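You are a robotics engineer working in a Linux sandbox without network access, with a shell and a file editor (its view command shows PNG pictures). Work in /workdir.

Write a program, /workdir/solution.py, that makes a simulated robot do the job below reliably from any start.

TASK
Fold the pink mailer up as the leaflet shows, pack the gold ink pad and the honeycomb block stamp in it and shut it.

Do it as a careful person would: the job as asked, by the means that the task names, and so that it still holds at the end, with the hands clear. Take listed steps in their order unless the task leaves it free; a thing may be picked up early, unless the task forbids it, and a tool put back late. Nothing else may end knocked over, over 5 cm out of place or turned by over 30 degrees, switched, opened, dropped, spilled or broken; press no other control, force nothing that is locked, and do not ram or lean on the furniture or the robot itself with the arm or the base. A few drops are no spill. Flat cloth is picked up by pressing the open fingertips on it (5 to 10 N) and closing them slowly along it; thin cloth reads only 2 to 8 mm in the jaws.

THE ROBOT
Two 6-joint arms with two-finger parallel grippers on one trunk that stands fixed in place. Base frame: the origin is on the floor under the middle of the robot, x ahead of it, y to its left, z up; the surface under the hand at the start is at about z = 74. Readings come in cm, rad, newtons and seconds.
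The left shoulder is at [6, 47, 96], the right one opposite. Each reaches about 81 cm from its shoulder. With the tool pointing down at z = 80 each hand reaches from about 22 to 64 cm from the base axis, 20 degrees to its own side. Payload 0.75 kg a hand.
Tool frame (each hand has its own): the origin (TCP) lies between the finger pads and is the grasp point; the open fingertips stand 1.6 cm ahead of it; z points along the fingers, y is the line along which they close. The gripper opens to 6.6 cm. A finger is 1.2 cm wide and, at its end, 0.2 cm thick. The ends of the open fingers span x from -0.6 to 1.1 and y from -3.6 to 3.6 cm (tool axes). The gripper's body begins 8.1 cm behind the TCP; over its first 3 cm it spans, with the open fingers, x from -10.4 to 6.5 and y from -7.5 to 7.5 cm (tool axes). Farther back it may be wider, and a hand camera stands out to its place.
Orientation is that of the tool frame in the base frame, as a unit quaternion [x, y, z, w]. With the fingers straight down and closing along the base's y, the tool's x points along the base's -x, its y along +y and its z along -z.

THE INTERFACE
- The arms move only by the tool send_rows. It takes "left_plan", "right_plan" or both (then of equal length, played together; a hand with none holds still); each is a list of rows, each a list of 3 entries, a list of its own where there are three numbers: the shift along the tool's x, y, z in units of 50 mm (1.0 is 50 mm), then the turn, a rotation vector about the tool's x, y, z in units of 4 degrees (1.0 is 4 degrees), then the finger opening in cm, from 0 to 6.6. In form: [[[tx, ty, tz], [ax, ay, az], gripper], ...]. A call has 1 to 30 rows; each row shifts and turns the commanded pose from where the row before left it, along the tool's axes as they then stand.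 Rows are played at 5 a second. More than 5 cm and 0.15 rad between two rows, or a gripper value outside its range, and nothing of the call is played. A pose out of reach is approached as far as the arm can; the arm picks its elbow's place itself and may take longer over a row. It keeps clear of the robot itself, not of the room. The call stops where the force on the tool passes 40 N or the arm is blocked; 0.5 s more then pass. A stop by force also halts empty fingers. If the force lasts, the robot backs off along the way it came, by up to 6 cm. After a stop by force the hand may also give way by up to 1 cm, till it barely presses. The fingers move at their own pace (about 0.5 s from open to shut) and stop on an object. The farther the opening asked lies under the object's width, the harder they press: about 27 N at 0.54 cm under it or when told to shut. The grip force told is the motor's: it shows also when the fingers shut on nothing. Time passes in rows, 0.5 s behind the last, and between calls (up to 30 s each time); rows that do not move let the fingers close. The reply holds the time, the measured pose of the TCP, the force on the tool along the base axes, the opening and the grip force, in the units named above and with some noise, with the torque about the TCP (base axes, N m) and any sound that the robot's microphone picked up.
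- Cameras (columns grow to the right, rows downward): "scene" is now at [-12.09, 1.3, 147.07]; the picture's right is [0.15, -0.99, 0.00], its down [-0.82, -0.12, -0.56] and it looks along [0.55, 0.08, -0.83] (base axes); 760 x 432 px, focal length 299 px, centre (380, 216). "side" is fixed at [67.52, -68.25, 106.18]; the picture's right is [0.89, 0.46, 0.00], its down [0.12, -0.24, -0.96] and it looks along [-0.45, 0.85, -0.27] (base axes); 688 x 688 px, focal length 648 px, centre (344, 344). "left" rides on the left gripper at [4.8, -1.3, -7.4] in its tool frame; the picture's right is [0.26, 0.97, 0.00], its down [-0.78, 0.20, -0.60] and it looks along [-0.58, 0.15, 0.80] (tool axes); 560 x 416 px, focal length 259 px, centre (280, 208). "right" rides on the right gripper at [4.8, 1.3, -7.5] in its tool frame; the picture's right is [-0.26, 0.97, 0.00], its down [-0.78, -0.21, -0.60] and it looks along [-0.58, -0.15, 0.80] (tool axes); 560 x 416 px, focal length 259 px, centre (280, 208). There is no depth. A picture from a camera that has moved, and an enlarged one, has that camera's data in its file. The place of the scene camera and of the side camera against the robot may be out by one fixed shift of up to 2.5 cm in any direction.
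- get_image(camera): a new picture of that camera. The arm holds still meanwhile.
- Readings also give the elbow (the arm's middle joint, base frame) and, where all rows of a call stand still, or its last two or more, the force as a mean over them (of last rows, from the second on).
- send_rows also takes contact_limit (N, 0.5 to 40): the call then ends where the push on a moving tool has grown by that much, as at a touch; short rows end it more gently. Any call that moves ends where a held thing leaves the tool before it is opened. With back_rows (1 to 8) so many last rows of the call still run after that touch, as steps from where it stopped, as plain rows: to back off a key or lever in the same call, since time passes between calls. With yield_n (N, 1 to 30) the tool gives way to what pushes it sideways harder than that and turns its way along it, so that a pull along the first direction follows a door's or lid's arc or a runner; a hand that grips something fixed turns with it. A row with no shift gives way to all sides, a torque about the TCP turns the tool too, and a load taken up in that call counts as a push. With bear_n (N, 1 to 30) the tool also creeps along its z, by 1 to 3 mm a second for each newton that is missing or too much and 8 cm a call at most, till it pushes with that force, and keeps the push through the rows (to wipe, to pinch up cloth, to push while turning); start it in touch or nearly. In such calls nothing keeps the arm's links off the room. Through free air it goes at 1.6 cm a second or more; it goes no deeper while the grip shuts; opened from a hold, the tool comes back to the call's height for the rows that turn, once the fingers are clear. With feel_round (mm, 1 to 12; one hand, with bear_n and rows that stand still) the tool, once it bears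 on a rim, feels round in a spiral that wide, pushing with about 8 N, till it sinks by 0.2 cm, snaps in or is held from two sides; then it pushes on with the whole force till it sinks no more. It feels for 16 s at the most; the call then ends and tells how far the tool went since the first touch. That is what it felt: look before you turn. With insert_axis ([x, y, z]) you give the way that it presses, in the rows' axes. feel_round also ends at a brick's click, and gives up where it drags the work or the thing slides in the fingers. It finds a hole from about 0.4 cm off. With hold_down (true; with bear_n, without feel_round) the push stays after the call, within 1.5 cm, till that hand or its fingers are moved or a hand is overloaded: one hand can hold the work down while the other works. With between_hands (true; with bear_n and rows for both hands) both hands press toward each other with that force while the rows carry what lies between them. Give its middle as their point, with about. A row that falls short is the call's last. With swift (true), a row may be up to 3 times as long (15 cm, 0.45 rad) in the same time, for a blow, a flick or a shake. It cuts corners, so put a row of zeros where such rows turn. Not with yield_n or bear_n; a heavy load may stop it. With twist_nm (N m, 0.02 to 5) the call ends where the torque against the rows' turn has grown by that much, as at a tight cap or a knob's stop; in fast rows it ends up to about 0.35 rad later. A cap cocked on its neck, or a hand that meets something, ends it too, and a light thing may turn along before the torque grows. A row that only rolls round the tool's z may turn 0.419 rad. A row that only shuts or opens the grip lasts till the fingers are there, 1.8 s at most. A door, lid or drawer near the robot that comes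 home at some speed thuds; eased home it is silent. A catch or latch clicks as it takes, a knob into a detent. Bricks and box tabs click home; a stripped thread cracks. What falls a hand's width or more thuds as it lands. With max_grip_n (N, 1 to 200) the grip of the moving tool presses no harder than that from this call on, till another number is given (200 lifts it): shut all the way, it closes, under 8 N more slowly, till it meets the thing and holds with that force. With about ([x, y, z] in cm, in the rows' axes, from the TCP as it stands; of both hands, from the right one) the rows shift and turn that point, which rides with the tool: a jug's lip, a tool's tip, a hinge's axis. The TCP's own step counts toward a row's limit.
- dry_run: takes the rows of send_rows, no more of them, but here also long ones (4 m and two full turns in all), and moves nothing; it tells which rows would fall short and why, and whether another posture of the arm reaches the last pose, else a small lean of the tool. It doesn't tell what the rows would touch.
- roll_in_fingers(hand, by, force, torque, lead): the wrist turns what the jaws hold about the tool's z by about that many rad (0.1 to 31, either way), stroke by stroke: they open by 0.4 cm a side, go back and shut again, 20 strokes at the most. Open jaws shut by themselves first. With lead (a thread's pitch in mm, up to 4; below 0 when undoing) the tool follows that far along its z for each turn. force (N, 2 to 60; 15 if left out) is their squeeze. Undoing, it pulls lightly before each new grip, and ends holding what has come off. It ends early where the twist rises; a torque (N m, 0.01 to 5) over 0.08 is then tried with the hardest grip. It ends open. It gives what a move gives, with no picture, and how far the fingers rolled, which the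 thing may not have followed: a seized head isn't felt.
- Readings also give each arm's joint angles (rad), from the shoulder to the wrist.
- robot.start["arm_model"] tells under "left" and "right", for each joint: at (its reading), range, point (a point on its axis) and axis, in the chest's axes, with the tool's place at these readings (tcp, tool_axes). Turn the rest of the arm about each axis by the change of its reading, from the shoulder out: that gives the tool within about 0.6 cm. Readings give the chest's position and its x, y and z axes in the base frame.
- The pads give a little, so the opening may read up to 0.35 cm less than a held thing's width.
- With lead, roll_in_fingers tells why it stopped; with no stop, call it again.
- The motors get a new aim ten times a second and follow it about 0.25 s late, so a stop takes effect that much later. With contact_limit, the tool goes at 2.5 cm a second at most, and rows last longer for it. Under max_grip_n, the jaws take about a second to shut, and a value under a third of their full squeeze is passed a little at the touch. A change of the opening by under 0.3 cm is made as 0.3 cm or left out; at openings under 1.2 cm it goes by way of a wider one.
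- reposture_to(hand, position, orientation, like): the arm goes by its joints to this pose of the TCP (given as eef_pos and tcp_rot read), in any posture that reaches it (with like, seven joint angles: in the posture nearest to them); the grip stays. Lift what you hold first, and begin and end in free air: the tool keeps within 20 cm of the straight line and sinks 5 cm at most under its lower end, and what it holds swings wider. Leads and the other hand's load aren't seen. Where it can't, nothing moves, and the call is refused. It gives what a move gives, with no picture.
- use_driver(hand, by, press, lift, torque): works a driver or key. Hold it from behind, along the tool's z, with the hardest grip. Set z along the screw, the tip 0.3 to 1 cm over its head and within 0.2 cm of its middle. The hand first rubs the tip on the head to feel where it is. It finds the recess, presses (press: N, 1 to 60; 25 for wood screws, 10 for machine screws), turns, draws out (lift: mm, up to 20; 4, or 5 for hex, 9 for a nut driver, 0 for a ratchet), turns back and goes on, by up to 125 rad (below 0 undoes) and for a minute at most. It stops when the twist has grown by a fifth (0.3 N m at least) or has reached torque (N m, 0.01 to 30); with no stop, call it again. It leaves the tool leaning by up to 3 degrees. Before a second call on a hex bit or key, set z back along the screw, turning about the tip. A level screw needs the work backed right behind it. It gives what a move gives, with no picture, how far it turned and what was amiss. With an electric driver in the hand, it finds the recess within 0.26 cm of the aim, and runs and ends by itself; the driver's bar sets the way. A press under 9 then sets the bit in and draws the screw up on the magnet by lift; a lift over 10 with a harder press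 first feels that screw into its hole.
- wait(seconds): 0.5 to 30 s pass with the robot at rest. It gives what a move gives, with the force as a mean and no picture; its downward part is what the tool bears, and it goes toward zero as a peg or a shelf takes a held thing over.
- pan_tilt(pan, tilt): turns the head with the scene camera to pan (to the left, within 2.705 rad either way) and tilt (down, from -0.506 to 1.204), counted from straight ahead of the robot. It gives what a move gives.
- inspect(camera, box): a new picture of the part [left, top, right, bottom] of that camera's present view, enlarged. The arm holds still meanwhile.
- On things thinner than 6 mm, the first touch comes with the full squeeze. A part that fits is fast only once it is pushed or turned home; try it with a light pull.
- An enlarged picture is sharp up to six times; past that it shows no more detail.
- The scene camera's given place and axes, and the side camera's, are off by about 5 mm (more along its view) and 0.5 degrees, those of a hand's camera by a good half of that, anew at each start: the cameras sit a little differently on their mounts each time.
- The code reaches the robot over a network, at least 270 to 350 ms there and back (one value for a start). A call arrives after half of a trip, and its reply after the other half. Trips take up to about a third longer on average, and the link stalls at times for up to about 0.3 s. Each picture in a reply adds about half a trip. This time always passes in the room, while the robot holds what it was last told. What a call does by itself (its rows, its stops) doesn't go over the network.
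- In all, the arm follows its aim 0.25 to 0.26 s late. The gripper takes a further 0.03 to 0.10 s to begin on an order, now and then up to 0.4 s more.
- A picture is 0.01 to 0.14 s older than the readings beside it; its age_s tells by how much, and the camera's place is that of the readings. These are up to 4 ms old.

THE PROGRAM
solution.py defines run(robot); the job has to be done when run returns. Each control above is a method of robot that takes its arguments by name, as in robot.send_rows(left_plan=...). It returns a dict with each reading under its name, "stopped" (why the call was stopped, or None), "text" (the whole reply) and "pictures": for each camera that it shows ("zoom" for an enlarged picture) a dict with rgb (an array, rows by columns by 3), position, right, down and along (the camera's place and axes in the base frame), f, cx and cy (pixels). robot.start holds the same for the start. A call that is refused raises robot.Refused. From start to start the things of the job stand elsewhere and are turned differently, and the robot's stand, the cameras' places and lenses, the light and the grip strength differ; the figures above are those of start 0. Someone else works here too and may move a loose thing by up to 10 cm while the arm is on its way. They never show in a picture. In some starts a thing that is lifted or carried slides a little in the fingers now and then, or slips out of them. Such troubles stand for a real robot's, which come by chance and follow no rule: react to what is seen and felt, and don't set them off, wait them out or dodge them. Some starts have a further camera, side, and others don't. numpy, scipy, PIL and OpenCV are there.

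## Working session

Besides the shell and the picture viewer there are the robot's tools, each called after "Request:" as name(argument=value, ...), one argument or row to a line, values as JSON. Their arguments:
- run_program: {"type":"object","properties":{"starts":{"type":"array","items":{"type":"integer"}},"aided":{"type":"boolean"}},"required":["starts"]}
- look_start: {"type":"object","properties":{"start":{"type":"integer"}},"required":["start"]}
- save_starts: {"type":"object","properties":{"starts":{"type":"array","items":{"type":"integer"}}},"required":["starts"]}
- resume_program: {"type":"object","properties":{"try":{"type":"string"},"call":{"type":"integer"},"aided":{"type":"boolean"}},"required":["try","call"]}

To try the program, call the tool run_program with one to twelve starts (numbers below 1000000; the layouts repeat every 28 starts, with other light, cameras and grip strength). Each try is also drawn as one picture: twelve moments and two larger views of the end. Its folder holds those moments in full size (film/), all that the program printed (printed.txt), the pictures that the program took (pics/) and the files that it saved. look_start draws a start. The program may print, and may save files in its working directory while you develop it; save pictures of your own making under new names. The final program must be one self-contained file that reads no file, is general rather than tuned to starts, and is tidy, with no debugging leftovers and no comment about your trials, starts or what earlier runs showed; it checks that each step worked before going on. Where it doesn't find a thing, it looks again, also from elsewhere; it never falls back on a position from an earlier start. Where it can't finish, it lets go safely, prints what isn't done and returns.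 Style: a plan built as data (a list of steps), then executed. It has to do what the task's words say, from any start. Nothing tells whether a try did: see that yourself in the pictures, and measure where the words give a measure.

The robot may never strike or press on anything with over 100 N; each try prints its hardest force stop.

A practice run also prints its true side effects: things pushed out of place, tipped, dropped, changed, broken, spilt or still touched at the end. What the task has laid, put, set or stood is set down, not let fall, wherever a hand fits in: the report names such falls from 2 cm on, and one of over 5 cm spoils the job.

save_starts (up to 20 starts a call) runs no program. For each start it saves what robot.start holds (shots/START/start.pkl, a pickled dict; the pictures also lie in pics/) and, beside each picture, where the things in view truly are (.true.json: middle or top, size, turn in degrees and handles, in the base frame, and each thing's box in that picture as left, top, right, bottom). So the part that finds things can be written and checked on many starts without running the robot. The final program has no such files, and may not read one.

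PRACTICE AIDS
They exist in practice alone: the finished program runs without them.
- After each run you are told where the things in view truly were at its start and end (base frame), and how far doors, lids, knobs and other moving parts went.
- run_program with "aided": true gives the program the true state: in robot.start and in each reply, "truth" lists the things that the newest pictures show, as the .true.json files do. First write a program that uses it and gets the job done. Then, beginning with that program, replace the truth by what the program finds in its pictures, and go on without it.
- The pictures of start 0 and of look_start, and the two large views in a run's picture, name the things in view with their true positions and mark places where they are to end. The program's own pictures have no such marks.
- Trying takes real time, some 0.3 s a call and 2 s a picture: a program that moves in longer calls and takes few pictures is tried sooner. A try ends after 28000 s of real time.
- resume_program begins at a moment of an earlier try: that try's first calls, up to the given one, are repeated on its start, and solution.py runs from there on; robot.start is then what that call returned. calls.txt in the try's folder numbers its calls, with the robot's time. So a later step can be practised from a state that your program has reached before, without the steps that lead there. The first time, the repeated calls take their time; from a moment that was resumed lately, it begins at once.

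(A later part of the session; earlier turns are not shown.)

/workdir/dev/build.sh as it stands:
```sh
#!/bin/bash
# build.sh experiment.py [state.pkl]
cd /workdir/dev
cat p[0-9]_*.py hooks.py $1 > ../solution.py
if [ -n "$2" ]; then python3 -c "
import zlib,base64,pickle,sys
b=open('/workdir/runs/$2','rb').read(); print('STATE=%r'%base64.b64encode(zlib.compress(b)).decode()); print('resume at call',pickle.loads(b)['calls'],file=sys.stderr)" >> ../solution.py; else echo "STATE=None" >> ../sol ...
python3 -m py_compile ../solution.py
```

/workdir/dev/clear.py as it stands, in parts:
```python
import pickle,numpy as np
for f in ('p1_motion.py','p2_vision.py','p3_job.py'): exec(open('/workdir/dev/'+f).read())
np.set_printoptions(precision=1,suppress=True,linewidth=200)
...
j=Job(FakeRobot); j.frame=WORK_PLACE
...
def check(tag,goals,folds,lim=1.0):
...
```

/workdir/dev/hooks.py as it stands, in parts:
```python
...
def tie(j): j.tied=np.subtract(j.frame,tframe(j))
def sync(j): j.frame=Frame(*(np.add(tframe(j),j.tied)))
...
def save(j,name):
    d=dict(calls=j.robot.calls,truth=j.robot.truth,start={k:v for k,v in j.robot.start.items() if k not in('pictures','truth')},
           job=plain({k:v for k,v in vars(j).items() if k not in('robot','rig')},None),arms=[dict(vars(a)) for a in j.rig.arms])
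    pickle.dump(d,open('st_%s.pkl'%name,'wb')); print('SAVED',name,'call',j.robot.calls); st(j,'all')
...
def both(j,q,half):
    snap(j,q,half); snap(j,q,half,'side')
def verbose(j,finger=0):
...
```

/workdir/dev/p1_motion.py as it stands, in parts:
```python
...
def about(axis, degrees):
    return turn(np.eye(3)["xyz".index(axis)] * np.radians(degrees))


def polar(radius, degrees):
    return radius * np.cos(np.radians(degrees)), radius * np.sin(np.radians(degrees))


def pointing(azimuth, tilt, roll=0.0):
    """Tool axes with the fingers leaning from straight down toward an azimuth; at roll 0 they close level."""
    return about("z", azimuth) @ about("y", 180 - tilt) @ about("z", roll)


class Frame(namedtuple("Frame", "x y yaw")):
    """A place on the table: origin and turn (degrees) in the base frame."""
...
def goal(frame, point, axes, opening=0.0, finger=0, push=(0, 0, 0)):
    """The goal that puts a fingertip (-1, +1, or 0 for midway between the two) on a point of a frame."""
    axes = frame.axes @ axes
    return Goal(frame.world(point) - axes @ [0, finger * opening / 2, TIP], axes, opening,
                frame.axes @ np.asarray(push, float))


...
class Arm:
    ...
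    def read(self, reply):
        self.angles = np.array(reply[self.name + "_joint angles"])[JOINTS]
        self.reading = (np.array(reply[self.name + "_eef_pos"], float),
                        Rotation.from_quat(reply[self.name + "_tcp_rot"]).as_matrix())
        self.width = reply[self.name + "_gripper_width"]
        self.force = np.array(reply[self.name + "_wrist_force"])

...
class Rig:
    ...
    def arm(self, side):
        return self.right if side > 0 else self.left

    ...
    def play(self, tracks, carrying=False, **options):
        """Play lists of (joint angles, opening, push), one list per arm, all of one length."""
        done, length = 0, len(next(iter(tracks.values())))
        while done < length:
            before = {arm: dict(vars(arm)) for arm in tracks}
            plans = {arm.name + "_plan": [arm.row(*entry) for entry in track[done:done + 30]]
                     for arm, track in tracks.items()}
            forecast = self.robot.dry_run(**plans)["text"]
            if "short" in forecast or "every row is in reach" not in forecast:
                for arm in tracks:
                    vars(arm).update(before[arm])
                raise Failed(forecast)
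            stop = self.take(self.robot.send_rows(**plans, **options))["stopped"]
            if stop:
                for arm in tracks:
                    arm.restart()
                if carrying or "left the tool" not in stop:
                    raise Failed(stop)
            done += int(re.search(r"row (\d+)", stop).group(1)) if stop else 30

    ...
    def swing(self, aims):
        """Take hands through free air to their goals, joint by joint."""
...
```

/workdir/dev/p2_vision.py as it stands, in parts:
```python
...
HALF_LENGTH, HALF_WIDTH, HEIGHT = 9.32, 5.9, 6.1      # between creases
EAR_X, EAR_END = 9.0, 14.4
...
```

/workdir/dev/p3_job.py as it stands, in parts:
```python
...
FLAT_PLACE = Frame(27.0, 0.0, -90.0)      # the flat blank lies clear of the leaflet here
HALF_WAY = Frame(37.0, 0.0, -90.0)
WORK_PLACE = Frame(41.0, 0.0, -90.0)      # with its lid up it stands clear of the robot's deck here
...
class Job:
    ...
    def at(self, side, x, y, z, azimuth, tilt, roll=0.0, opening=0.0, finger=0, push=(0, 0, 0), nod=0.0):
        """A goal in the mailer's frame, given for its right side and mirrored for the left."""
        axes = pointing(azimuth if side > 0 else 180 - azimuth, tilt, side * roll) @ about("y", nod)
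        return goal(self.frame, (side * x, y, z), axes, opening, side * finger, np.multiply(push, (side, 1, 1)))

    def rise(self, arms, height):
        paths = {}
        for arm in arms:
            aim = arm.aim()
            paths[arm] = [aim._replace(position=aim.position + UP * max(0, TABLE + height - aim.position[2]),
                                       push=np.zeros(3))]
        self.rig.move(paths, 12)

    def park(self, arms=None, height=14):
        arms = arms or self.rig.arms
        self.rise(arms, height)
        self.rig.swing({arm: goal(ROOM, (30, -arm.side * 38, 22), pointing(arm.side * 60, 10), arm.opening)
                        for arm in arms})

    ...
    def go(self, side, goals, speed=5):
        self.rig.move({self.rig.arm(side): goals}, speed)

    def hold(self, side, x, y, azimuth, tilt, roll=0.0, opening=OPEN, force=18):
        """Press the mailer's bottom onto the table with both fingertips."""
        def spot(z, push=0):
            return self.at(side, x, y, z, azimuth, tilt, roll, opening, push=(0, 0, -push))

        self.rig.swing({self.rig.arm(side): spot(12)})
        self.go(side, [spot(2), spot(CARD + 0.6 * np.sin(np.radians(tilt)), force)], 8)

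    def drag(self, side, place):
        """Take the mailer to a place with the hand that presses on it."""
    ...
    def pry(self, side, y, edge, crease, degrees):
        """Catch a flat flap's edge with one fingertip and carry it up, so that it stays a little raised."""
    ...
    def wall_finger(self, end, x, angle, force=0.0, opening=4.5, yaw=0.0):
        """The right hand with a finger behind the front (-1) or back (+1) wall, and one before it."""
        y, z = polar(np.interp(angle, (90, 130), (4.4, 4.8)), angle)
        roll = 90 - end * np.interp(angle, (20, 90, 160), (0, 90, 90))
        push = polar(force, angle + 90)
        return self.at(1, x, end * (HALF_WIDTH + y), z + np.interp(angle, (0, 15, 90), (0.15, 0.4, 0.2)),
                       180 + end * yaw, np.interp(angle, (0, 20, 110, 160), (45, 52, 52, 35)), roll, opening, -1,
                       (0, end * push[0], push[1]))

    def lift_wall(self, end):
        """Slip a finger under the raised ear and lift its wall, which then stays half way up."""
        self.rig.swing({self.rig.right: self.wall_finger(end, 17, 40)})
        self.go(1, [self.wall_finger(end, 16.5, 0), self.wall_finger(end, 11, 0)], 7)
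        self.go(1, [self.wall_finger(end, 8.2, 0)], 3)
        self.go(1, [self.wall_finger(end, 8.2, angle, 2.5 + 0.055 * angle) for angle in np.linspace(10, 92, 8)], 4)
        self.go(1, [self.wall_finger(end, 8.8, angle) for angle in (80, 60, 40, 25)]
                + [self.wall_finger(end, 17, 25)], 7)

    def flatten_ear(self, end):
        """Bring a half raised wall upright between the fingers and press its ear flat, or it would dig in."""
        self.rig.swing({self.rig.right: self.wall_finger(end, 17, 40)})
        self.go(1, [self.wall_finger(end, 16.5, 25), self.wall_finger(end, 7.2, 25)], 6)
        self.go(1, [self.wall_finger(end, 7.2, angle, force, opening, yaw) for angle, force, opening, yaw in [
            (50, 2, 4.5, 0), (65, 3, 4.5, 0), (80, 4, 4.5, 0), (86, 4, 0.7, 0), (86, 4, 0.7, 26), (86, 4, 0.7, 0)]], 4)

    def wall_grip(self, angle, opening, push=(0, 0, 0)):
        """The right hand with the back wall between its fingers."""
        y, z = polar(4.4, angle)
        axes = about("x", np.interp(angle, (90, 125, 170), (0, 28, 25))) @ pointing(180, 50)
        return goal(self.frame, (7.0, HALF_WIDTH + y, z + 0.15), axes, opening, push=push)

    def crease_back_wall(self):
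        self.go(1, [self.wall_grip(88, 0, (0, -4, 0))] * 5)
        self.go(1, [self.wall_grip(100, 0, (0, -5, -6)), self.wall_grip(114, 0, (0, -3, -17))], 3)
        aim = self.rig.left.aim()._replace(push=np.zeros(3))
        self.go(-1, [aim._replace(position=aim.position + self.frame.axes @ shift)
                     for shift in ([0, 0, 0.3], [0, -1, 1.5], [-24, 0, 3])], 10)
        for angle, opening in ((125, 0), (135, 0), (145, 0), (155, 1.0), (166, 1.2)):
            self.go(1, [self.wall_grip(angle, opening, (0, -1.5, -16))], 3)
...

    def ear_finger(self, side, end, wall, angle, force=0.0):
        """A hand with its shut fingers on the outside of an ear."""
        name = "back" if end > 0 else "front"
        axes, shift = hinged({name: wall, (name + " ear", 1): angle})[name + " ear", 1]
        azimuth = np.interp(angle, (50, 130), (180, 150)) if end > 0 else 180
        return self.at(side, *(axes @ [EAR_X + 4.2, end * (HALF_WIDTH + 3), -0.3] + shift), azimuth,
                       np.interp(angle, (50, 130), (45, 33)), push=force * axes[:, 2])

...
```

```bash
cd /workdir/dev; python3 - <<'E'
s=open('p3_job.py').read()
a=s.index("    def wall_grip("); b=s.index("    def ear_finger(")
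s=s[:a]+'''    def wall_grip(self, angle, opening, push=(0, 0, 0), x=7.6):
        """The right hand with the back wall between its fingers."""
        y, z = polar(4.4, angle)
        axes = about("x", np.interp(angle, (90, 120), (0, 15))) @ pointing(180, 52)
        return goal(self.frame, (x, HALF_WIDTH + y, z + 0.15), axes, opening, push=push)

    def wall_pusher(self, angle, gap=0.0, push=(0, 0, 0)):
        """The left hand with its shut fingers on the outside of the back wall."""
        y, z = np.add(polar(5.0, angle), polar(0.3 + gap, angle - 90))
        return self.at(-1, 1, HALF_WIDTH + y, z + 0.15, 235, np.interp(angle, (120, 165), (32, 15)), push=push)

    def crease_back_wall(self):
        self.go(1, [self.wall_grip(88, 0, (0, -4, 0))] * 5)
        self.go(1, [self.wall_grip(100, 0, (0, -5, -6)), self.wall_grip(114, 0, (0, -3, -17))], 3)
        aim = self.rig.left.aim()._replace(push=np.zeros(3))
        self.go(-1, [aim._replace(position=aim.position + self.frame.axes @ shift)
                     for shift in ([0, 0, 0.3], [0, -1, 1.5], [-24, 0, 3], [-24, 0, 9])], 10)
        self.go(1, [self.wall_grip(126, 0, (0, -2, -16))], 3)
        above = self.wall_pusher(122, 7)
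        self.rig.swing({self.rig.left: above._replace(position=above.position + self.frame.axes @ [-20, 0, 3])})
        self.go(-1, [above, self.wall_pusher(122, 1)], 8)
        self.go(-1, [self.wall_pusher(126, 0, (0, -2, -10))], 3)
        self.go(1, [self.wall_grip(126, 2.5), self.wall_grip(126, 2.5, x=19)], 6)
        self.go(-1, [self.wall_pusher(angle, 0, (0, -1, -11)) for angle in (135, 145, 155, 165)], 3)
        self.go(-1, [self.wall_pusher(angle, 0, (0, 0, -2)) for angle in (150, 135, 120)]
                + [self.wall_pusher(105, 0.5), self.wall_pusher(90, 3)], 3)

    def crease_front_wall(self):
        self.go(1, [self.wall_finger(-1, 7.5, angle, force, opening, yaw) for angle, force, opening, yaw in [
            (100, 6, 0.8, 10), (110, 7, 1.5, 5), (125, 9, 3.5, 5), (140, 10, 3.5, 10), (152, 11, 3.2, 15),
            (164, 12, 3, 15)]], 4)
        self.go(1, [self.wall_finger(-1, 7.8, angle, 0, 3.5, 10) for angle in (150, 130, 110, 90)]
                + [self.wall_finger(-1, 8, 65), self.wall_finger(-1, 17, 65)], 6)

'''+s[b:]
s=s.replace("(45, 52, 52, 35))","(45, 52, 52, 40))")
open('p3_job.py','w').write(s)
E
cat > c2.py <<'E'
exec(open('clear.py').read())
j.frame=Frame(36.3,-1.2,-92)
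for a in (90,114): check(str(a),{1:j.wall_grip(a,0.3)},{'back':a},.7)
check('126',{1:j.wall_grip(126,0.3),-1:j.wall_pusher(126)},{'back':126},.7)
check('out',{1:j.wall_grip(126,2.5,x=19),-1:j.wall_pusher(122,7)},{'back':126},.7)
for a,g in ((165,0),(105,.5),(90,3)): check(str(a),{-1:j.wall_pusher(a,g)},{'back':a},.7)
j.frame=WORK_PLACE
for a,o,y in ((125,3.5,5),(140,3.5,10),(164,3,15)): check(str(a),{-1:j.at(-1,2,2.5,.4,90,12,180,6.6),1:j.wall_finger(-1,7.5,a,0,o,y)},{'back':85,'front':a},.7)
E
python3 c2.py
```

```text
90 | R q=[  31   38  105   88   42 -131], f-1/back -0.0, f-1/lid 0.0, f-1/back earR 0.0, f-1/wingR 0.0, f+1/back -0.0, f+1/lid -0.0, f+1/back earR -0.0, f+1/wingR 0.0, rail/wingR 0.2
114 | R q=[  35   35  114  109   36 -158], f-1/back -0.1, f-1/lid 0.4, f-1/back earR -0.0, f-1/wingR 0.4, f+1/back -0.1, f+1/lid 0.1, f+1/back earR -0.1, f+1/wingR THRU, rail/wingR 0.0
126 | R q=[  36   35  117  117   36 -168], f-1/back -0.1, f-1/lid 0.6, f-1/back earR -0.0, f+1/back THRU, f+1/lid 0.1, f+1/back earR THRU, f+1/wingR THRU, rail/wingR 0.0, L q=[  44   66   34   29   87 -106], f-1/back -0.1, f-1/lid 0.2, f+1/back -0.0, f+1/lid 0.4, hands 5.9
out | R q=None, L q=None, hands 19.0
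165 | L q=[  51   59   50   16   73 -101], f-1/back 0.1, f-1/lid 0.4, f+1/back 0.1, f+1/lid 0.5
105 | L q=None, f-1/back 0.2, f-1/lid 0.4, f+1/back 0.3, f+1/lid 0.6, dummy/tuck 0.3
90 | L q=None, dummy/tuck THRU
125 | L q=[  54   57   57  -11   60 -121], cam/lid -0.1, R q=[ 36  36 109  92  34  50], f-1/front -0.1, f-1/front earR 0.0, hands 4.0
140 | L q=[  54   57   57  -11   60 -121], cam/lid -0.1, R q=[ 37  36 108  90  29  56], f-1/front -0.1, f-1/front earR 0.2, hands 4.0
164 | L q=[  54   57   57  -11   60 -121], cam/lid -0.1, R q=[ 39  37 106  85  22  66], f-1/front -0.1, f-1/front earR 0.3, hands 3.5
```

```bash
cd /workdir/dev; python3 - <<'E'
s=open('p3_job.py').read()
s=s.replace("z + 0.15, 235, np.interp(angle, (120, 165), (32, 15)), push=push)","z + 0.15, 215, np.interp(angle, (120, 165), (28, 15)), 125, push=push)")
s=s.replace("self.wall_grip(126, 0, (0, -2, -16))","self.wall_grip(123, 0, (0, -2, -16))")
s=s.replace("[self.wall_grip(126, 2.5), self.wall_grip(126, 2.5, x=19)]","[self.wall_grip(123, 2.5), self.wall_finger(1, 18, 123, 0, 3)]")
s=s.replace("self.wall_pusher(122, 7)","self.wall_pusher(120, 5)").replace("self.wall_pusher(122, 1)","self.wall_pusher(120, 1)").replace("self.wall_pusher(126, 0,","self.wall_pusher(124, 0,")
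s=s.replace("self.wall_pusher(90, 3)], 3)","self.wall_pusher(90, 1.5)], 3)")
open('p3_job.py','w').write(s)
E
cat > c2.py <<'E'
exec(open('clear.py').read())
j.frame=Frame(36.3,-1.2,-92)
check('126',{1:j.wall_grip(123,0.3),-1:j.wall_pusher(124)},{'back':123},.7)
check('out',{1:j.wall_finger(1,18,123,0,3),-1:j.wall_pusher(120,5)},{'back':120},.7)
for a,g in ((165,0),(105,.5),(90,1.5)): check(str(a),{-1:j.wall_pusher(a,g)},{'back':a},.7)
E
python3 c2.py
cat > x4.py <<'E'
def experiment(j):
    R=j.rig.right; L=j.rig.left; verbose(j,0)
    j.hold(-1,-3,-8.3,180,0,180,5); sync(j)
    j.flatten_ear(1); j.crease_back_wall(); 
    a=L.aim(); j.go(-1,[a._replace(position=a.position+j.frame.axes@[-20,1,4])],10); j.park(); sync(j); save(j,'back')
    j.hold(-1,0,-2.5,90,8,180); sync(j)
    j.drag(-1,WORK_PLACE); j.rise([L],12); sync(j)
    j.hold(-1,1,2.3,90,14,180); sync(j)
    j.pry(1,-8.6,EAR_END,EAR_X,50); sync(j)
    j.lift_wall(-1); sync(j)
    j.flatten_ear(-1); j.crease_front_wall()
    j.park(); sync(j); save(j,'walls'); both(j,(0,4,8),20)
E
./build.sh x4.py 022_start3/st_slid.pkl
```

```text
126 | R q=[  36   35  117  116   36 -167], f-1/back -0.1, f-1/lid 0.5, f-1/back earR -0.0, f-1/wingR 0.6, f+1/back THRU, f+1/lid THRU, f+1/back earR -0.1, f+1/wingR THRU, rail/wingR 0.1, L q=[45 55 56 29 68 32], f-1/back -0.1, f-1/lid 0.0, f+1/back -0.1, f+1/lid 0.0, hands 8.0
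out | R q=[  20   29  125   87   44 -144], L q=[42 64 33 28 82 36], hands 17.4
165 | L q=[51 54 60 16 63 42], f-1/back 0.1, f-1/lid 0.4, f+1/back 0.0, f+1/lid 0.4
105 | L q=[43 58 49 29 72 32], f-1/back 0.1, f-1/lid 0.3, f+1/back 0.1, f+1/lid 0.3, cam/lid -0.1
90 | L q=[42 64 36 29 79 34], cam/lid THRU, cam/tuck 0.1resume at call 101
```

```bash
cd /workdir/dev; sed -i 's/self.wall_pusher(90, 1.5)\], 3)/self.wall_pusher(88, 2.5)], 3)/' p3_job.py; ./build.sh x4.py 022_start3/st_slid.pkl
```

```text
resume at call 101
```

Request:
resume_program(
  try="022_start3",
  call=101,
  aided=true,
)

```text
start 3: the program ran to its end; ended at 277 s after 41 calls; force stops 0; side effects: none; picture: runs/030_start3/film.png
truly, at the start (base frame, cm): pink mailer middle [29.5, 0.7, 74.1], turned -120.0 degrees; gold ink pad middle [39.5, 32.0, 74.9], turned 152.0 degrees; pink mailer inside top [29.8, 0.5, 74.3], turned -120.0 degrees; honeycomb block stamp middle [36.8, -35.5, 74.9], turned -96.0 degrees; pink mailer right lid wing middle [39.8, -17.2, 74.1], turned to 0.0 degrees (shut 90.0, open 0.0); pink mailer right back ear middle [31.4, -13.8, 74.1], turned to 0.0 degrees (shut 90.0, open 0.0); pink mailer lid middle [44.9, -8.1, 74.1], turned to -0.0 degrees (shut 90.0, open 0.0); pink mailer left front ear middle [27.6, 15.2, 74.1], turned to -0.0 degrees (shut 90.0, open 0.0); pink mailer left outer wall middle [35.6, 11.5, 74.1], turned to -0.0 degrees (shut 90.0, open 0.0); pink mailer left wall top middle [37.3, 14.4, 74.1], turned to 0.0 degrees (shut 90.0, open 0.0); pink mailer back wall middle [37.3, -3.7, 74.1], turned to -0.0 degrees (shut 90.0, open 0.0); pink mailer left inner wall middle [39.0, 17.3, 74.1], turned to 0.0 degrees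 (shut 90.0, open 0.0); pink mailer tuck flap middle [52.2, -12.3, 74.1], turned to -0.0 degrees (shut 90.0, open 0.0); pink mailer right outer wall middle [23.3, -10.1, 74.1], turned to -0.0 degrees (shut 90.0, open 0.0); pink mailer right wall top middle [21.7, -13.0, 74.1], turned to 0.0 degrees (shut 90.0, open 0.0); pink mailer right inner wall middle [20.0, -15.9, 74.1], turned to 0.0 degrees (shut 90.0, open 0.0)
truly, at the end (base frame, cm): pink mailer middle [24.6, -5.4, 74.1], turned -63.0 degrees; pink mailer inside top [25.0, -5.2, 74.3], turned -63.0 degrees; honeycomb block stamp middle [36.8, -35.5, 74.9], turned -96.0 degrees; pink mailer front wall middle [16.7, -9.5, 74.2], turned to 0.4 degrees (shut 90.0, open 0.0); pink mailer back wall middle [31.3, -1.9, 76.7], turned to 57.7 degrees (shut 90.0, open 0.0); pink mailer lid middle [35.4, 0.2, 84.2], turned to 1.0 degrees (shut 90.0, open 0.0); pink mailer left outer wall middle [18.9, 5.7, 74.2], turned to 0.0 degrees (shut 90.0, open 0.0); pink mailer left front ear middle [11.5, 0.9, 74.2], turned to 0.1 degrees (shut 90.0, open 0.0); pink mailer right outer wall middle [30.3, -16.4, 74.2], turned to 0.0 degrees (shut 90.0, open 0.0); pink mailer right front ear middle [22.1, -19.7, 74.2], turned to 0.2 degrees (shut 90.0, open 0.0); pink mailer left lid wing middle [30.7, 9.5, 84.3], turned to 0.1 degrees (shut 90.0, open 0.0); pink mailer right lid wing middle [40.2, -9.1, 84.3], turned to 1.4 degrees (shut 90.0, open 0.0); pink mailer right back ear middle [36.4, -12.3, 76.7], turned to 4.7 degrees (shut 90.0, open 0.0); pink mailer left back ear middle [25.9, 8.4, 76.6], turned to 0.0 degrees (shut 90.0, open 0.0); pink mailer tuck flap middle [39.3, 2.2, 91.4], turned to -0.0 degrees (shut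 90.0, open 0.0); pink mailer left wall top middle [17.4, 8.7, 74.2], turned to 0.0 degrees (shut 90.0, open 0.0)
truly, parts that move: pink mailer right lid wing turns from 90 (shut) to 0 (open) degrees: 0 at the start, -0.6 to 1.5 on the way, 1.4 at the end; pink mailer right back ear turns from 90 (shut) to 0 (open) degrees: 0 at the start, 0 to 32.6 on the way, 4.7 at the end; pink mailer lid turns from 90 (shut) to 0 (open) degrees: -0 at the start, -1 to 1.9 on the way, 1 at the end; pink mailer left front ear turns from 90 (shut) to 0 (open) degrees: -0 at the start, -0 to 0.1 on the way, 0.1 at the end; pink mailer left outer wall turns from 90 (shut) to 0 (open) degrees: -0 at the start, -0 to 0.3 on the way, 0 at the end; pink mailer left wall top turns from 90 (shut) to 0 (open) degrees: 0 at the start, 0 to 0 on the way, 0 at the end; pink mailer back wall turns from 90 (shut) to 0 (open) degrees: -0 at the start, -0 to 107.5 on the way, 57.7 at the end; pink mailer left inner wall turns from 90 (shut) to 0 (open) degrees: 0 at the start, 0 to 0 on the way, 0 at the end
107 hold | B=31 Rbe=20 | 36.5 -0.8 74.2 -91 t0 l[ 3.1 -8.3  0.4] e[ 0.1 -0.   0.1] F[-1  1 24] w4.97
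111 flatten_ear | B=36 Rbe=32 | 36.4 -0.5 74.2 -90 t0 r[ 6.4 10.3  4. ] e[0.5 0.6 0. ] F[ 6 -6  3] w4.51
113 flatten_ear | B=78 F=6 Rbe=4 | 36.4 -0.5 74.8 -90 t6 r[7.6 6.2 4.6] e[ 0.4  0.3 -0. ] F[-2 10 -4] w0.74
  [115] left_mean force: [-0.49, 0.84, 24.96] / right_mean force: [9.1, 4.99, 0.2]
115 crease_back_wall | B=84 | 36.4 -0.5 74.8 -90 t6 r[7.6 6.  4.7] e[ 0.  -0.   0.1] F[-5  9  0] w0.22
117 crease_back_wall | B=104 F=0 Rbe=1 | 36.3 -1.1 74.2 -93 t0 r[8.6 4.7 3.2] e[ 1.   0.6 -0.9] F[-6 11  6] w0.22
119 crease_back_wall |  | 36.2 -1.2 74.2 -93 t0 l[-21.1  -8.3   9.1] e[-0.1  0.  -0.2] F[ 0 -1 -5] w4.99
121 crease_back_wall | B=107 | 36.0 -1.2 74.1 -93 t0 r[8.7 4.2 3.2] e[ 1.   0.7 -0.6] F[-2  9 10] w0.22
125 crease_back_wall |  | 35.8 -1.2 74.2 -93 t0 l[-1.1  5.   4.6] e[-0.1  0.4 -0.6] F[ 9 13 -2] w0.00
127 crease_back_wall | Rbe=2 Rwing=2 | 34.4 -0.9 74.1 -89 t0 l[-2.8  4.1  2.1] e[-1.7  0.8 -2.4] F[ 8 15 -2] w0.00
129 crease_back_wall | B=70 lid=2 Rbe=5 | 27.4 -3.8 74.2 -65 t0 r[17.9  1.7  4.4] e[-0.1 -0.2  0.2] F[-4  4 -6] w3.07
131 crease_back_wall | B=68 | 25.0 -5.2 74.1 -63 t0 l[-2.1  1.1  0.2] e[-1.  -0.1 -1.5] F[-6 -1  9] w0.00
133 crease_back_wall | B=58 | 24.6 -5.4 74.1 -63 t0 l[-1.   8.8  5. ] e[ 0.  -0.  -0.1] F[-10 -13   1] w0.00
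135 experiment |  | 24.6 -5.4 74.1 -63 t0 l[-21.1   9.5   8.6] e[-0.1 -0.4 -0.5] F[ 2  7 -3] w0.00
137 rise |  | 24.6 -5.4 74.1 -63 t0 l[-21.1   9.7  12.2] e[-0.1 -0.2 -0.4] F[ 0  1 -4] w0.00 r[17.8  2.  13.1] e[-0.2  0.2  0.1] F[ 0  0 -4] w3.07
SAVED back call 139
139 all | B?=58 F=0 Lbe=0 Lfe?=0 Lin=0 Lwing=0 Lout?=0 Ltop=0 lid?=1 Rbe=5 Rfe=0 Rin=0 Rwing=1 Rout=0 Rtop=0 tuck=0 | 24.6 -5.4 74.1 -63 t0 
142 hold |  | 24.6 -5.4 74.1 -63 t0 l[-0.  -2.9 11.8] e[ 0.  -0.4 -0.2] F[-13   3   0] w6.60
FAILED left hand would fall short: row 5, 6, 7, 8, 9, 10, 11 (row 5: the arm would meet the robot's body; short by 0.5 cm and 0.0 rad; no clear posture reaches the last pose from here; it does with the tool turned by [-0.244, 0.454, 0.017] rad about the base axes) [('experiment', 875), ('hold', 644), ('go', 636), ('move', 867), ('move', 229), ('play', 197)]
```

```bash
cd /workdir/dev
python3 - <<'E'
s=open('p3_job.py').read()
a=s.index("    def lift_wall("); b=s.index("    def crease_front_wall(")
s=s[:a]+'''    def lift_wall(self, end):
        """Slip a finger under the raised ear and bring its wall upright; press the ear flat, or it would dig in."""
        self.rig.swing({self.rig.right: self.wall_finger(end, 17, 40)})
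        self.go(1, [self.wall_finger(end, 16.5, 0), self.wall_finger(end, 11, 0)], 7)
        self.go(1, [self.wall_finger(end, 8.2, 0)], 3)
        self.go(1, [self.wall_finger(end, 8.2, angle, 2.5 + 0.055 * angle) for angle in np.linspace(10, 92, 8)], 4)
        self.go(1, [self.wall_finger(end, 8.8, angle) for angle in (80, 60, 40, 25)]
                + [self.wall_finger(end, 7.0, 25)], 7)
        self.go(1, [self.wall_finger(end, 7.0, angle, force, opening, yaw) for angle, force, opening, yaw in [
            (50, 2, 4.5, 0), (65, 3, 4.5, 0), (80, 4, 4.5, 0), (86, 4, 0.7, 0), (86, 4, 0.7, 26), (86, 4, 0.7, 0)]], 4)

    def leave_wall(self, end, angles):
        self.go(1, [self.wall_finger(end, 7.8, angle) for angle in angles] + [self.wall_finger(end, 17, angles[-1])], 6)

    def wall_pusher(self, angle, force=0.0, x=6.8, gap=0.0):
        """The right hand with its shut fingers on the outside of the back wall."""
        y, z = np.add(polar(5.0, angle), polar(0.3 + gap, angle - 90))
        return self.at(1, x, HALF_WIDTH + y, z + 0.15, np.interp(angle, (60, 150), (205, 195)),
                       np.interp(angle, (70, 150), (50, 38)), push=(0, *polar(force, angle + 90)))

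    def crease_back_wall(self):
        self.rig.swing({self.rig.right: self.wall_pusher(45, x=18)})
        self.go(1, [self.wall_pusher(30, x=16), self.wall_pusher(30)], 6)
        for angles in ((45, 60, 75), (90, 105), (120, 135), (150, 162)):
            self.go(1, [self.wall_pusher(angle, 0.07 * (angle - 20)) for angle in angles], 4)
        self.go(1, [self.wall_pusher(angle) for angle in (145, 125, 105, 85)]
                + [self.wall_pusher(70), self.wall_pusher(70, x=17)], 6)

'''+s[b:]
open('p3_job.py','w').write(s)
E
cat > c2.py <<'E'
exec(open('clear.py').read())
j.frame=FLAT_PLACE
check('A',{-1:j.at(-1,0,-3.8,.4,270,5,0,6.6),1:j.wall_finger(1,7,86,0,.7,26)},{'back':100},.7)
j.frame=Frame(36.5,-0.8,-91)
H=j.at(-1,6.5,-9.3,.4+.45,180,48,0,3.5)
for a,b in ((30,45),(60,75),(90,95),(120,120),(140,140),(162,162)): check(str(a),{1:j.wall_pusher(a),-1:H},{'back':b},.7)
check('in',{1:j.wall_pusher(45,x=18)},{'back':45},.7);check('in',{1:j.wall_pusher(30,x=16)},{'back':45},.7);check('out',{1:j.wall_pusher(70,x=17)},{'back':80},.7)
E
python3 c2.py; cat x3.py
```

```text
A | L q=[  68   46   78    5   58 -115], cam/lid 0.3, R q=[  36   39  102   70   56 -127], f+1/back 0.1, f+1/lid 0.2, f+1/back earR 0.3, f+1/wingR 0.3, hands 6.3
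30 | R q=[  27   57   67   56   67 -116], f-1/back 0.3, f-1/lid -0.1, f-1/wingR THRU, f+1/back THRU, f+1/lid THRU, f+1/back earR -0.0, f+1/wingR THRU, rail/wingR THRU, wrist/wingR -0.1, L q=[  49   35  123  119   34 -154], f-1/front 0.1, f+1/front 0.1, hands 21.5
60 | R q=[  28   52   74   57   65 -117], f+1/back 0.6, f+1/lid 0.2, f+1/wingR THRU, rail/wingR THRU, dummy/tuck THRU, wrist/wingR 0.2, L q=[  49   35  123  119   34 -154], f-1/front 0.1, f+1/front 0.1, hands 20.4
90 | R q=[  30   45   84   58   58 -116], f-1/back 0.5, f-1/lid 0.7, f+1/back 0.3, f+1/lid 0.1, f+1/back earR 0.5, f+1/wingR -0.1, rail/wingR 0.1, dummy/tuck 0.2, L q=[  49   35  123  119   34 -154], f-1/front 0.1, f+1/front 0.1, hands 18.7
120 | R q=[  34   41   92   58   50 -114], f-1/back 0.1, f-1/lid 0.6, f+1/back -0.1, f+1/lid 0.2, f+1/back earR 0.3, f+1/wingR 0.5, rail/wingR -0.1, L q=[  49   35  123  119   34 -154], f-1/front 0.1, f+1/front 0.1, hands 16.5
140 | R q=[  36   39   96   57   45 -112], f-1/back -0.1, f+1/back -0.1, f+1/lid 0.5, f+1/back earR 0.5, L q=[  49   35  123  119   34 -154], f-1/front 0.1, f+1/front 0.1, f+1/wingL 0.4, rail/wingL THRU, hands 14.7
162 | R q=[  37   40   99   59   41 -112], f-1/back -0.1, f+1/back -0.1, f+1/back earR 0.7, L q=[  49   35  123  119   34 -154], f-1/front 0.1, f-1/lid 0.6, f+1/front 0.1, f+1/lid THRU, f+1/wingL THRU, hands 13.6
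in | R q=[  16   48   85   54   69 -129]
in | R q=[  18   51   80   55   69 -127]
out | R q=[  17   44   90   56   67 -129]
def experiment(j):
    R=j.rig.right; out=[]; print(np.degrees(R.limits).T)
    v=j.side_cam.axes[:,2]; az=np.degrees(np.arctan2(v[1],v[0]))
    for roll,o in ((0,0),(0,6.6),(90,6.6),(90,0)):
        ax=pointing(az,0,roll)
        j.rig.swing({R:goal(ROOM,(42,-22,20),ax,o)}); j.rig.pause(1.5)
        c=j.side_cam; p=R.pose()[0]+UP*9; u,w=c.project(p); hw=16*c.f/((p-c.position)@c.axes[:,2])
        pic=j.robot.inspect(camera='side',box=[max(0,int(u-hw)),max(0,int(w-hw)),min(688,int(u+hw)),min(688,int(w+hw))])['pictures']['zoom']
        cam=Camera.of(pic); im=pic['rgb'].copy(); im=np.clip(255*(im/255.)**0.5,0,255).astype(np.uint8); P,A=R.pose(); tip=P+A[:,2]*TIP
        e=A[:,1] if roll==0 else A[:,0]
        for k in range(-12,13,2):
            a,b=cam.project(tip+e*k).astype(int),cam.project(tip+e*k-A[:,2]*24).astype(int); cv2.line(im,tuple(map(int,a)),tuple(map(int,b)),(255,255*(k%10!=0),0),1)
            cv2.putText(im,str(k),(int(a[0])-8,int(a[1])+16),0,.45,(255,0,0))
        for k in range(0,25,2):
            a,b=cam.project(tip-e*12-A[:,2]*k).astype(int),cam.project(tip+e*12-A[:,2]*k).astype(int); cv2.line(im,tuple(map(int,a)),tuple(map(int,b)),(255,255*(k%10!=0),0),1)
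        out.append(im)
    cv2.imwrite('grip.png',np.vstack([np.hstack([cv2.resize(i,(600,600)) for i in out[k:k+2]]) for k in (0,2)])[...,::-1])
```

```bash
cd /workdir/dev; python3 - <<'E'
s=open('p3_job.py').read()
s=s.replace("def wall_pusher(self, angle, force=0.0, x=6.8, gap=0.0):","def wall_pusher(self, angle, force=0.0, x=7.8):")
s=s.replace("polar(0.3 + gap, angle - 90))","polar(0.3, angle - 90))")
s=s.replace("""np.interp(angle, (60, 150), (205, 195)),
                       np.interp(angle, (70, 150), (50, 38)),""","""np.interp(angle, (40, 80, 150), (180, 198, 192)),
                       np.interp(angle, (110, 160), (52, 40)),""")
s=s.replace("self.wall_pusher(30, x=16), self.wall_pusher(30)]","self.wall_pusher(25, x=16), self.wall_pusher(25, x=8.3)]")
open('p3_job.py','w').write(s)
E
cat > c2.py <<'E'
exec(open('clear.py').read())
j.frame=Frame(36.5,-0.8,-91)
H=j.at(-1,7,-9.6,.4+.45,180,48,0,3)
for a,b in ((25,45),(60,75),(90,95),(120,120),(140,140),(162,162)): check(str(a),{1:j.wall_pusher(a),-1:H},{'back':b},.4)
check('in',{1:j.wall_pusher(45,x=18)},{'back':45},.7);check('in',{1:j.wall_pusher(25,x=16)},{'back':45},.7);check('out',{1:j.wall_pusher(70,x=17)},{'back':80},.7)
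E
python3 c2.py | sed 's/L q=[^]]*\]//'
cat > x4.py <<'E'
def experiment(j):
    R=j.rig.right; L=j.rig.left; verbose(j,0); tie(j)
    j.hold(-1,0,-3.8,270,5); sync(j)
    j.pry(1,8.6,EAR_END,EAR_X,50); sync(j)
    j.lift_wall(1); j.go(1,[j.wall_finger(1,7.2,102,6,1.0,8)],4); j.leave_wall(1,(85,65,45,30)); sync(j)
    j.drag(-1,HALF_WAY); j.rise([R,L],12); sync(j); save(j,'slid')
    j.hold(-1,7,-9.6,180,48,0,3,24); sync(j)
    j.crease_back_wall(); j.park(); sync(j); save(j,'back')
    j.hold(-1,0,-2.5,90,8,180); sync(j)
    j.drag(-1,WORK_PLACE); j.rise([L],12); sync(j)
    j.hold(-1,1,2.3,90,14,180); sync(j)
    j.pry(1,-8.6,EAR_END,EAR_X,50); sync(j)
    j.lift_wall(-1); j.crease_front_wall()
    j.park(); sync(j); save(j,'walls'); both(j,(0,4,8),20)
E
./build.sh x4.py 009_start3/st_flat.pkl
```

```text
25 | R q=[  28   47   92   80   45 -125], f-1/back 0.2, f-1/wingR THRU, f+1/back THRU, f+1/back earR THRU, f+1/wingR -0.0, rail/wingR 0.3, , f-1/front 0.1, f+1/front 0.1, hands 23.0
60 | R q=[  27   45   90   72   52 -122], f+1/back 0.3, f+1/back earR 0.2, f+1/wingR THRU, rail/wingR 0.3, , f-1/front 0.1, f+1/front 0.1, hands 21.8
90 | R q=[  28   44   90   67   57 -123], f+1/back 0.3, f+1/lid 0.2, f+1/back earR 0.3, f+1/wingR -0.1, , f-1/front 0.1, f+1/front 0.1, hands 20.2
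120 | R q=[  31   40   98   70   51 -125], f-1/back 0.0, f-1/back earR 0.3, f+1/back -0.1, f+1/lid 0.3, f+1/back earR -0.1, f+1/wingR 0.4, , f-1/front 0.1, f+1/front 0.1, hands 18.4
140 | R q=[  33   39  101   68   45 -122], f-1/back -0.1, f-1/back earR 0.3, f+1/back -0.1, f+1/back earR 0.0, , f-1/front 0.1, f+1/front 0.1, rail/wingL THRU, hands 17.4
162 | R q=[  36   38  102   65   40 -117], f-1/back -0.1, f-1/back earR 0.3, f+1/back -0.1, f+1/back earR 0.1, , f-1/front 0.1, f+1/front 0.1, f+1/lid 0.1, f+1/wingL THRU, hands 15.6
in | R q=[  15   40  103   75   52 -134]
in | R q=[  18   44  101   78   50 -134]
out | R q=[  17   41   99   66   60 -131]resume at call 69
```

Request:
resume_program(
  try="009_start3",
  call=69,
  aided=true,
)

```text
start 3: the program ran to its end; ended at 224 s after 41 calls; force stops 0; side effects: none; picture: runs/031_start3/film.png
truly, at the start (base frame, cm): pink mailer middle [29.5, 0.7, 74.1], turned -120.0 degrees; gold ink pad middle [39.5, 32.0, 74.9], turned 152.0 degrees; pink mailer inside top [29.8, 0.5, 74.3], turned -120.0 degrees; honeycomb block stamp middle [36.8, -35.5, 74.9], turned -96.0 degrees; pink mailer right lid wing middle [39.8, -17.2, 74.1], turned to 0.0 degrees (shut 90.0, open 0.0); pink mailer right back ear middle [31.4, -13.8, 74.1], turned to 0.0 degrees (shut 90.0, open 0.0); pink mailer lid middle [44.9, -8.1, 74.1], turned to -0.0 degrees (shut 90.0, open 0.0); pink mailer left front ear middle [27.6, 15.2, 74.1], turned to -0.0 degrees (shut 90.0, open 0.0); pink mailer left outer wall middle [35.6, 11.5, 74.1], turned to -0.0 degrees (shut 90.0, open 0.0); pink mailer left wall top middle [37.3, 14.4, 74.1], turned to 0.0 degrees (shut 90.0, open 0.0); pink mailer back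 wall middle [37.3, -3.7, 74.1], turned to -0.0 degrees (shut 90.0, open 0.0); pink mailer left inner wall middle [39.0, 17.3, 74.1], turned to 0.0 degrees (shut 90.0, open 0.0); pink mailer tuck flap middle [52.2, -12.3, 74.1], turned to -0.0 degrees (shut 90.0, open 0.0); pink mailer right outer wall middle [23.3, -10.1, 74.1], turned to -0.0 degrees (shut 90.0, open 0.0); pink mailer right wall top middle [21.7, -13.0, 74.1], turned to 0.0 degrees (shut 90.0, open 0.0); pink mailer right inner wall middle [20.0, -15.9, 74.1], turned to 0.0 degrees (shut 90.0, open 0.0)
truly, at the end (base frame, cm): pink mailer middle [27.8, -0.4, 74.1], turned -89.0 degrees; gold ink pad middle [39.5, 32.0, 74.9], turned 152.0 degrees; pink mailer inside top [28.2, -0.4, 74.3], turned -89.0 degrees; honeycomb block stamp middle [36.8, -35.5, 74.9], turned -96.0 degrees; pink mailer right back ear middle [36.4, -11.9, 75.7], turned to 0.0 degrees (shut 90.0, open 0.0); pink mailer right lid wing middle [44.0, -10.6, 80.6], turned to -3.3 degrees (shut 90.0, open 0.0); pink mailer right wall top middle [28.1, -16.2, 74.2], turned to 0.0 degrees (shut 90.0, open 0.0); pink mailer right inner wall middle [28.2, -19.5, 74.2], turned to -0.0 degrees (shut 90.0, open 0.0); pink mailer right outer wall middle [28.1, -12.8, 74.2], turned to 0.0 degrees (shut 90.0, open 0.0); pink mailer left front ear middle [18.7, 11.0, 74.2], turned to 0.1 degrees (shut 90.0, open 0.0); pink mailer front wall middle [18.9, -0.6, 74.2], turned to 0.9 degrees (shut 90.0, open 0.0); pink mailer left outer wall middle [27.5, 12.0, 74.2], turned to 0.2 degrees (shut 90.0, open 0.0); pink mailer left wall top middle [27.5, 15.3, 74.2], turned to 0.0 degrees (shut 90.0, open 0.0); pink mailer back wall middle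 [36.3, -0.3, 75.8], turned to 33.2 degrees (shut 90.0, open 0.0); pink mailer right front ear middle [19.2, -12.2, 74.2], turned to 0.1 degrees (shut 90.0, open 0.0); pink mailer lid middle [43.6, -0.1, 80.6], turned to 0.2 degrees (shut 90.0, open 0.0)
truly, parts that move: pink mailer right lid wing turns from 90 (shut) to 0 (open) degrees: 0 at the start, -9.7 to 0 on the way, -3.3 at the end; pink mailer right back ear turns from 90 (shut) to 0 (open) degrees: 0 at the start, -0.1 to 45.1 on the way, 0 at the end; pink mailer lid turns from 90 (shut) to 0 (open) degrees: -0 at the start, -2.5 to 1.3 on the way, 0.2 at the end; pink mailer left front ear turns from 90 (shut) to 0 (open) degrees: -0 at the start, -0 to 0.1 on the way, 0.1 at the end; pink mailer left outer wall turns from 90 (shut) to 0 (open) degrees: -0 at the start, -0 to 0.4 on the way, 0.2 at the end; pink mailer left wall top turns from 90 (shut) to 0 (open) degrees: 0 at the start, 0 to 0 on the way, 0 at the end; pink mailer back wall turns from 90 (shut) to 0 (open) degrees: -0 at the start, -0 to 83.8 on the way, 33.2 at the end; pink mailer left inner wall turns from 90 (shut) to 0 (open) degrees: 0 at the start, 0 to 0 on the way, -0 at the end
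73 hold |  | 26.7 1.0 74.1 -96 t0 l[-0.2 -4.   0.6] e[-0.2 -0.2  0.2] F[-8 -3 29] w6.43
77 pry |  | 26.7 1.0 74.1 -96 t0 r[12.7  8.7  0.4] e[-0.1  0.1  0.3] F[ 7 -4  6] w4.99
79 pry |  | 26.7 1.0 74.1 -96 t0 r[11.8  8.9  0.3] e[0.9 0.3 0.2] F[15 -7  8] w5.09
81 pry | Rbe=4 | 26.7 1.0 74.1 -95 t0 r[11.9  8.8  0.7] e[ 0.9  0.2 -0.6] F[ 3  0 -5] w5.06
83 pry | Rbe=38 | 26.8 1.0 74.1 -95 t0 r[10.7  8.9  3.5] e[ 1.3  0.3 -0.6] F[11 -2  1] w5.11
85 pry | Rbe=15 | 26.8 1.0 74.1 -95 t0 r[13.9  8.5  3.9] e[-0.  -0.1 -0.2] F[-6  4 -4] w4.99
89 lift_wall | Rbe=30 | 26.8 0.9 74.1 -95 t0 r[ 9.4 10.5  2.1] e[-0.   0.1  0.4] F[ 5 -4  2] w4.49
91 lift_wall | Rbe=45 | 26.8 0.9 74.1 -95 t0 r[ 7.5 10.8  1.6] e[ 0.9  0.5 -0.1] F[17 -8 10] w4.54
93 lift_wall | B=80 Rbe=28 Rwing=-5 | 26.8 0.9 74.1 -95 t0 r[9.3 4.6 4.4] e[ 1.1  1.1 -0.2] F[ 3  9 -4] w4.56
95 lift_wall | B=41 Rbe=32 Rwing=0 | 26.8 0.9 74.1 -95 t0 r[ 6.3 10.4  4. ] e[0.7 0.7 0. ] F[ 8 -3  2] w4.51
  [97] stopped in row 25 (right hand): the held thing left the tool; the commanded pose is now the measured one
99 lift_wall | B=82 Rbe=0 Rwing=-3 | 26.0 1.2 74.2 -96 t0 r[7.4 5.5 4.2] e[ 0.4 -0.3 -0.4] F[-3  6 -5] w0.70
101 experiment | B=84 lid=-2 Rwing=-10 | 25.4 1.2 74.2 -98 t1 r[7.7 4.2 4.4] e[ 0.4 -0.2 -0.3] F[4 1 3] w1.06
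103 leave_wall | B=39 Rwing=-3 | 24.6 1.7 74.1 -100 t0 r[15.4  9.   4.1] e[-0.3 -0.1 -0.2] F[-3  4 -5] w4.46
105 drag | B=33 lid=0 | 27.9 -0.4 75.1 -89 t9 l[ 0.7 12.5  2.2] e[0.2 1.4 1.8] F[-7 -5  2] w6.58
107 rise |  | 27.8 -0.4 74.1 -89 t0 r[15.2 -2.6 10.8] e[-0.1  0.  -0.2] F[ 0  0 -5] w4.46 l[ 0.9 -0.6 12.9] e[0.3 1.  2.5] F[ 1  2 -3] w6.58
SAVED slid call 107
107 all | B=33 F?=1 Lbe=0 Lfe?=0 Lin?=0 Lwing=0 Lout=0 Ltop?=0 lid=0 Rbe=0 Rfe=0 Rin=0 Rwing=-3 Rout=0 Rtop=0 tuck=0 | 27.8 -0.4 74.1 -89 t0 
110 hold |  | 27.8 -0.4 74.1 -89 t0 l[-6.4 -8.8 14.3] e[0.5 0.8 2.2] F[ 5  4 -3] w2.98
FAILED left hand would fall short: row 4, 5, 6, 7, 8, 9, 10, 11, 12 (row 4: the arm would meet the robot's body; short by 1.1 cm and 0.0 rad; no clear posture reaches the last pose from here) [('experiment', 861), ('hold', 644), ('go', 636), ('move', 852), ('move', 229), ('play', 197)]
```

```bash
cd /workdir/dev
python3 - <<'E'
s=open('p1_motion.py').read()
s=s.replace("""        done, length = 0, len(next(iter(tracks.values())))
""","""        done, length = 0, len(next(iter(tracks.values())))
        tracks = {arm: tracks.get(arm, [(arm.target, arm.opening, arm.push)] * length) for arm in self.arms}
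""")
open('p1_motion.py','w').write(s)
s=open('p3_job.py').read()
s=s.replace("(86, 4, 0.7, 26), (86, 4, 0.7, 0)]], 4)","(86, 4, 0.7, 26), (86, 4, 1.6, 26)]], 4)")
open('p3_job.py','w').write(s)
s=open('x4.py').read()
s=s.replace("j.wall_finger(1,7.2,102,6,1.0,8)","j.wall_finger(1,7.6,102,6,1.8,8)")
open('x4.py','w').write(s)
s=open('p3_job.py').read()
s=s.replace("(100, 6, 0.8, 10), (110, 7, 1.5, 5)","(100, 6, 1.8, 10), (110, 7, 2.5, 5)")
open('p3_job.py','w').write(s)
E
./build.sh x4.py 009_start3/st_flat.pkl
```

```text
resume at call 69
```

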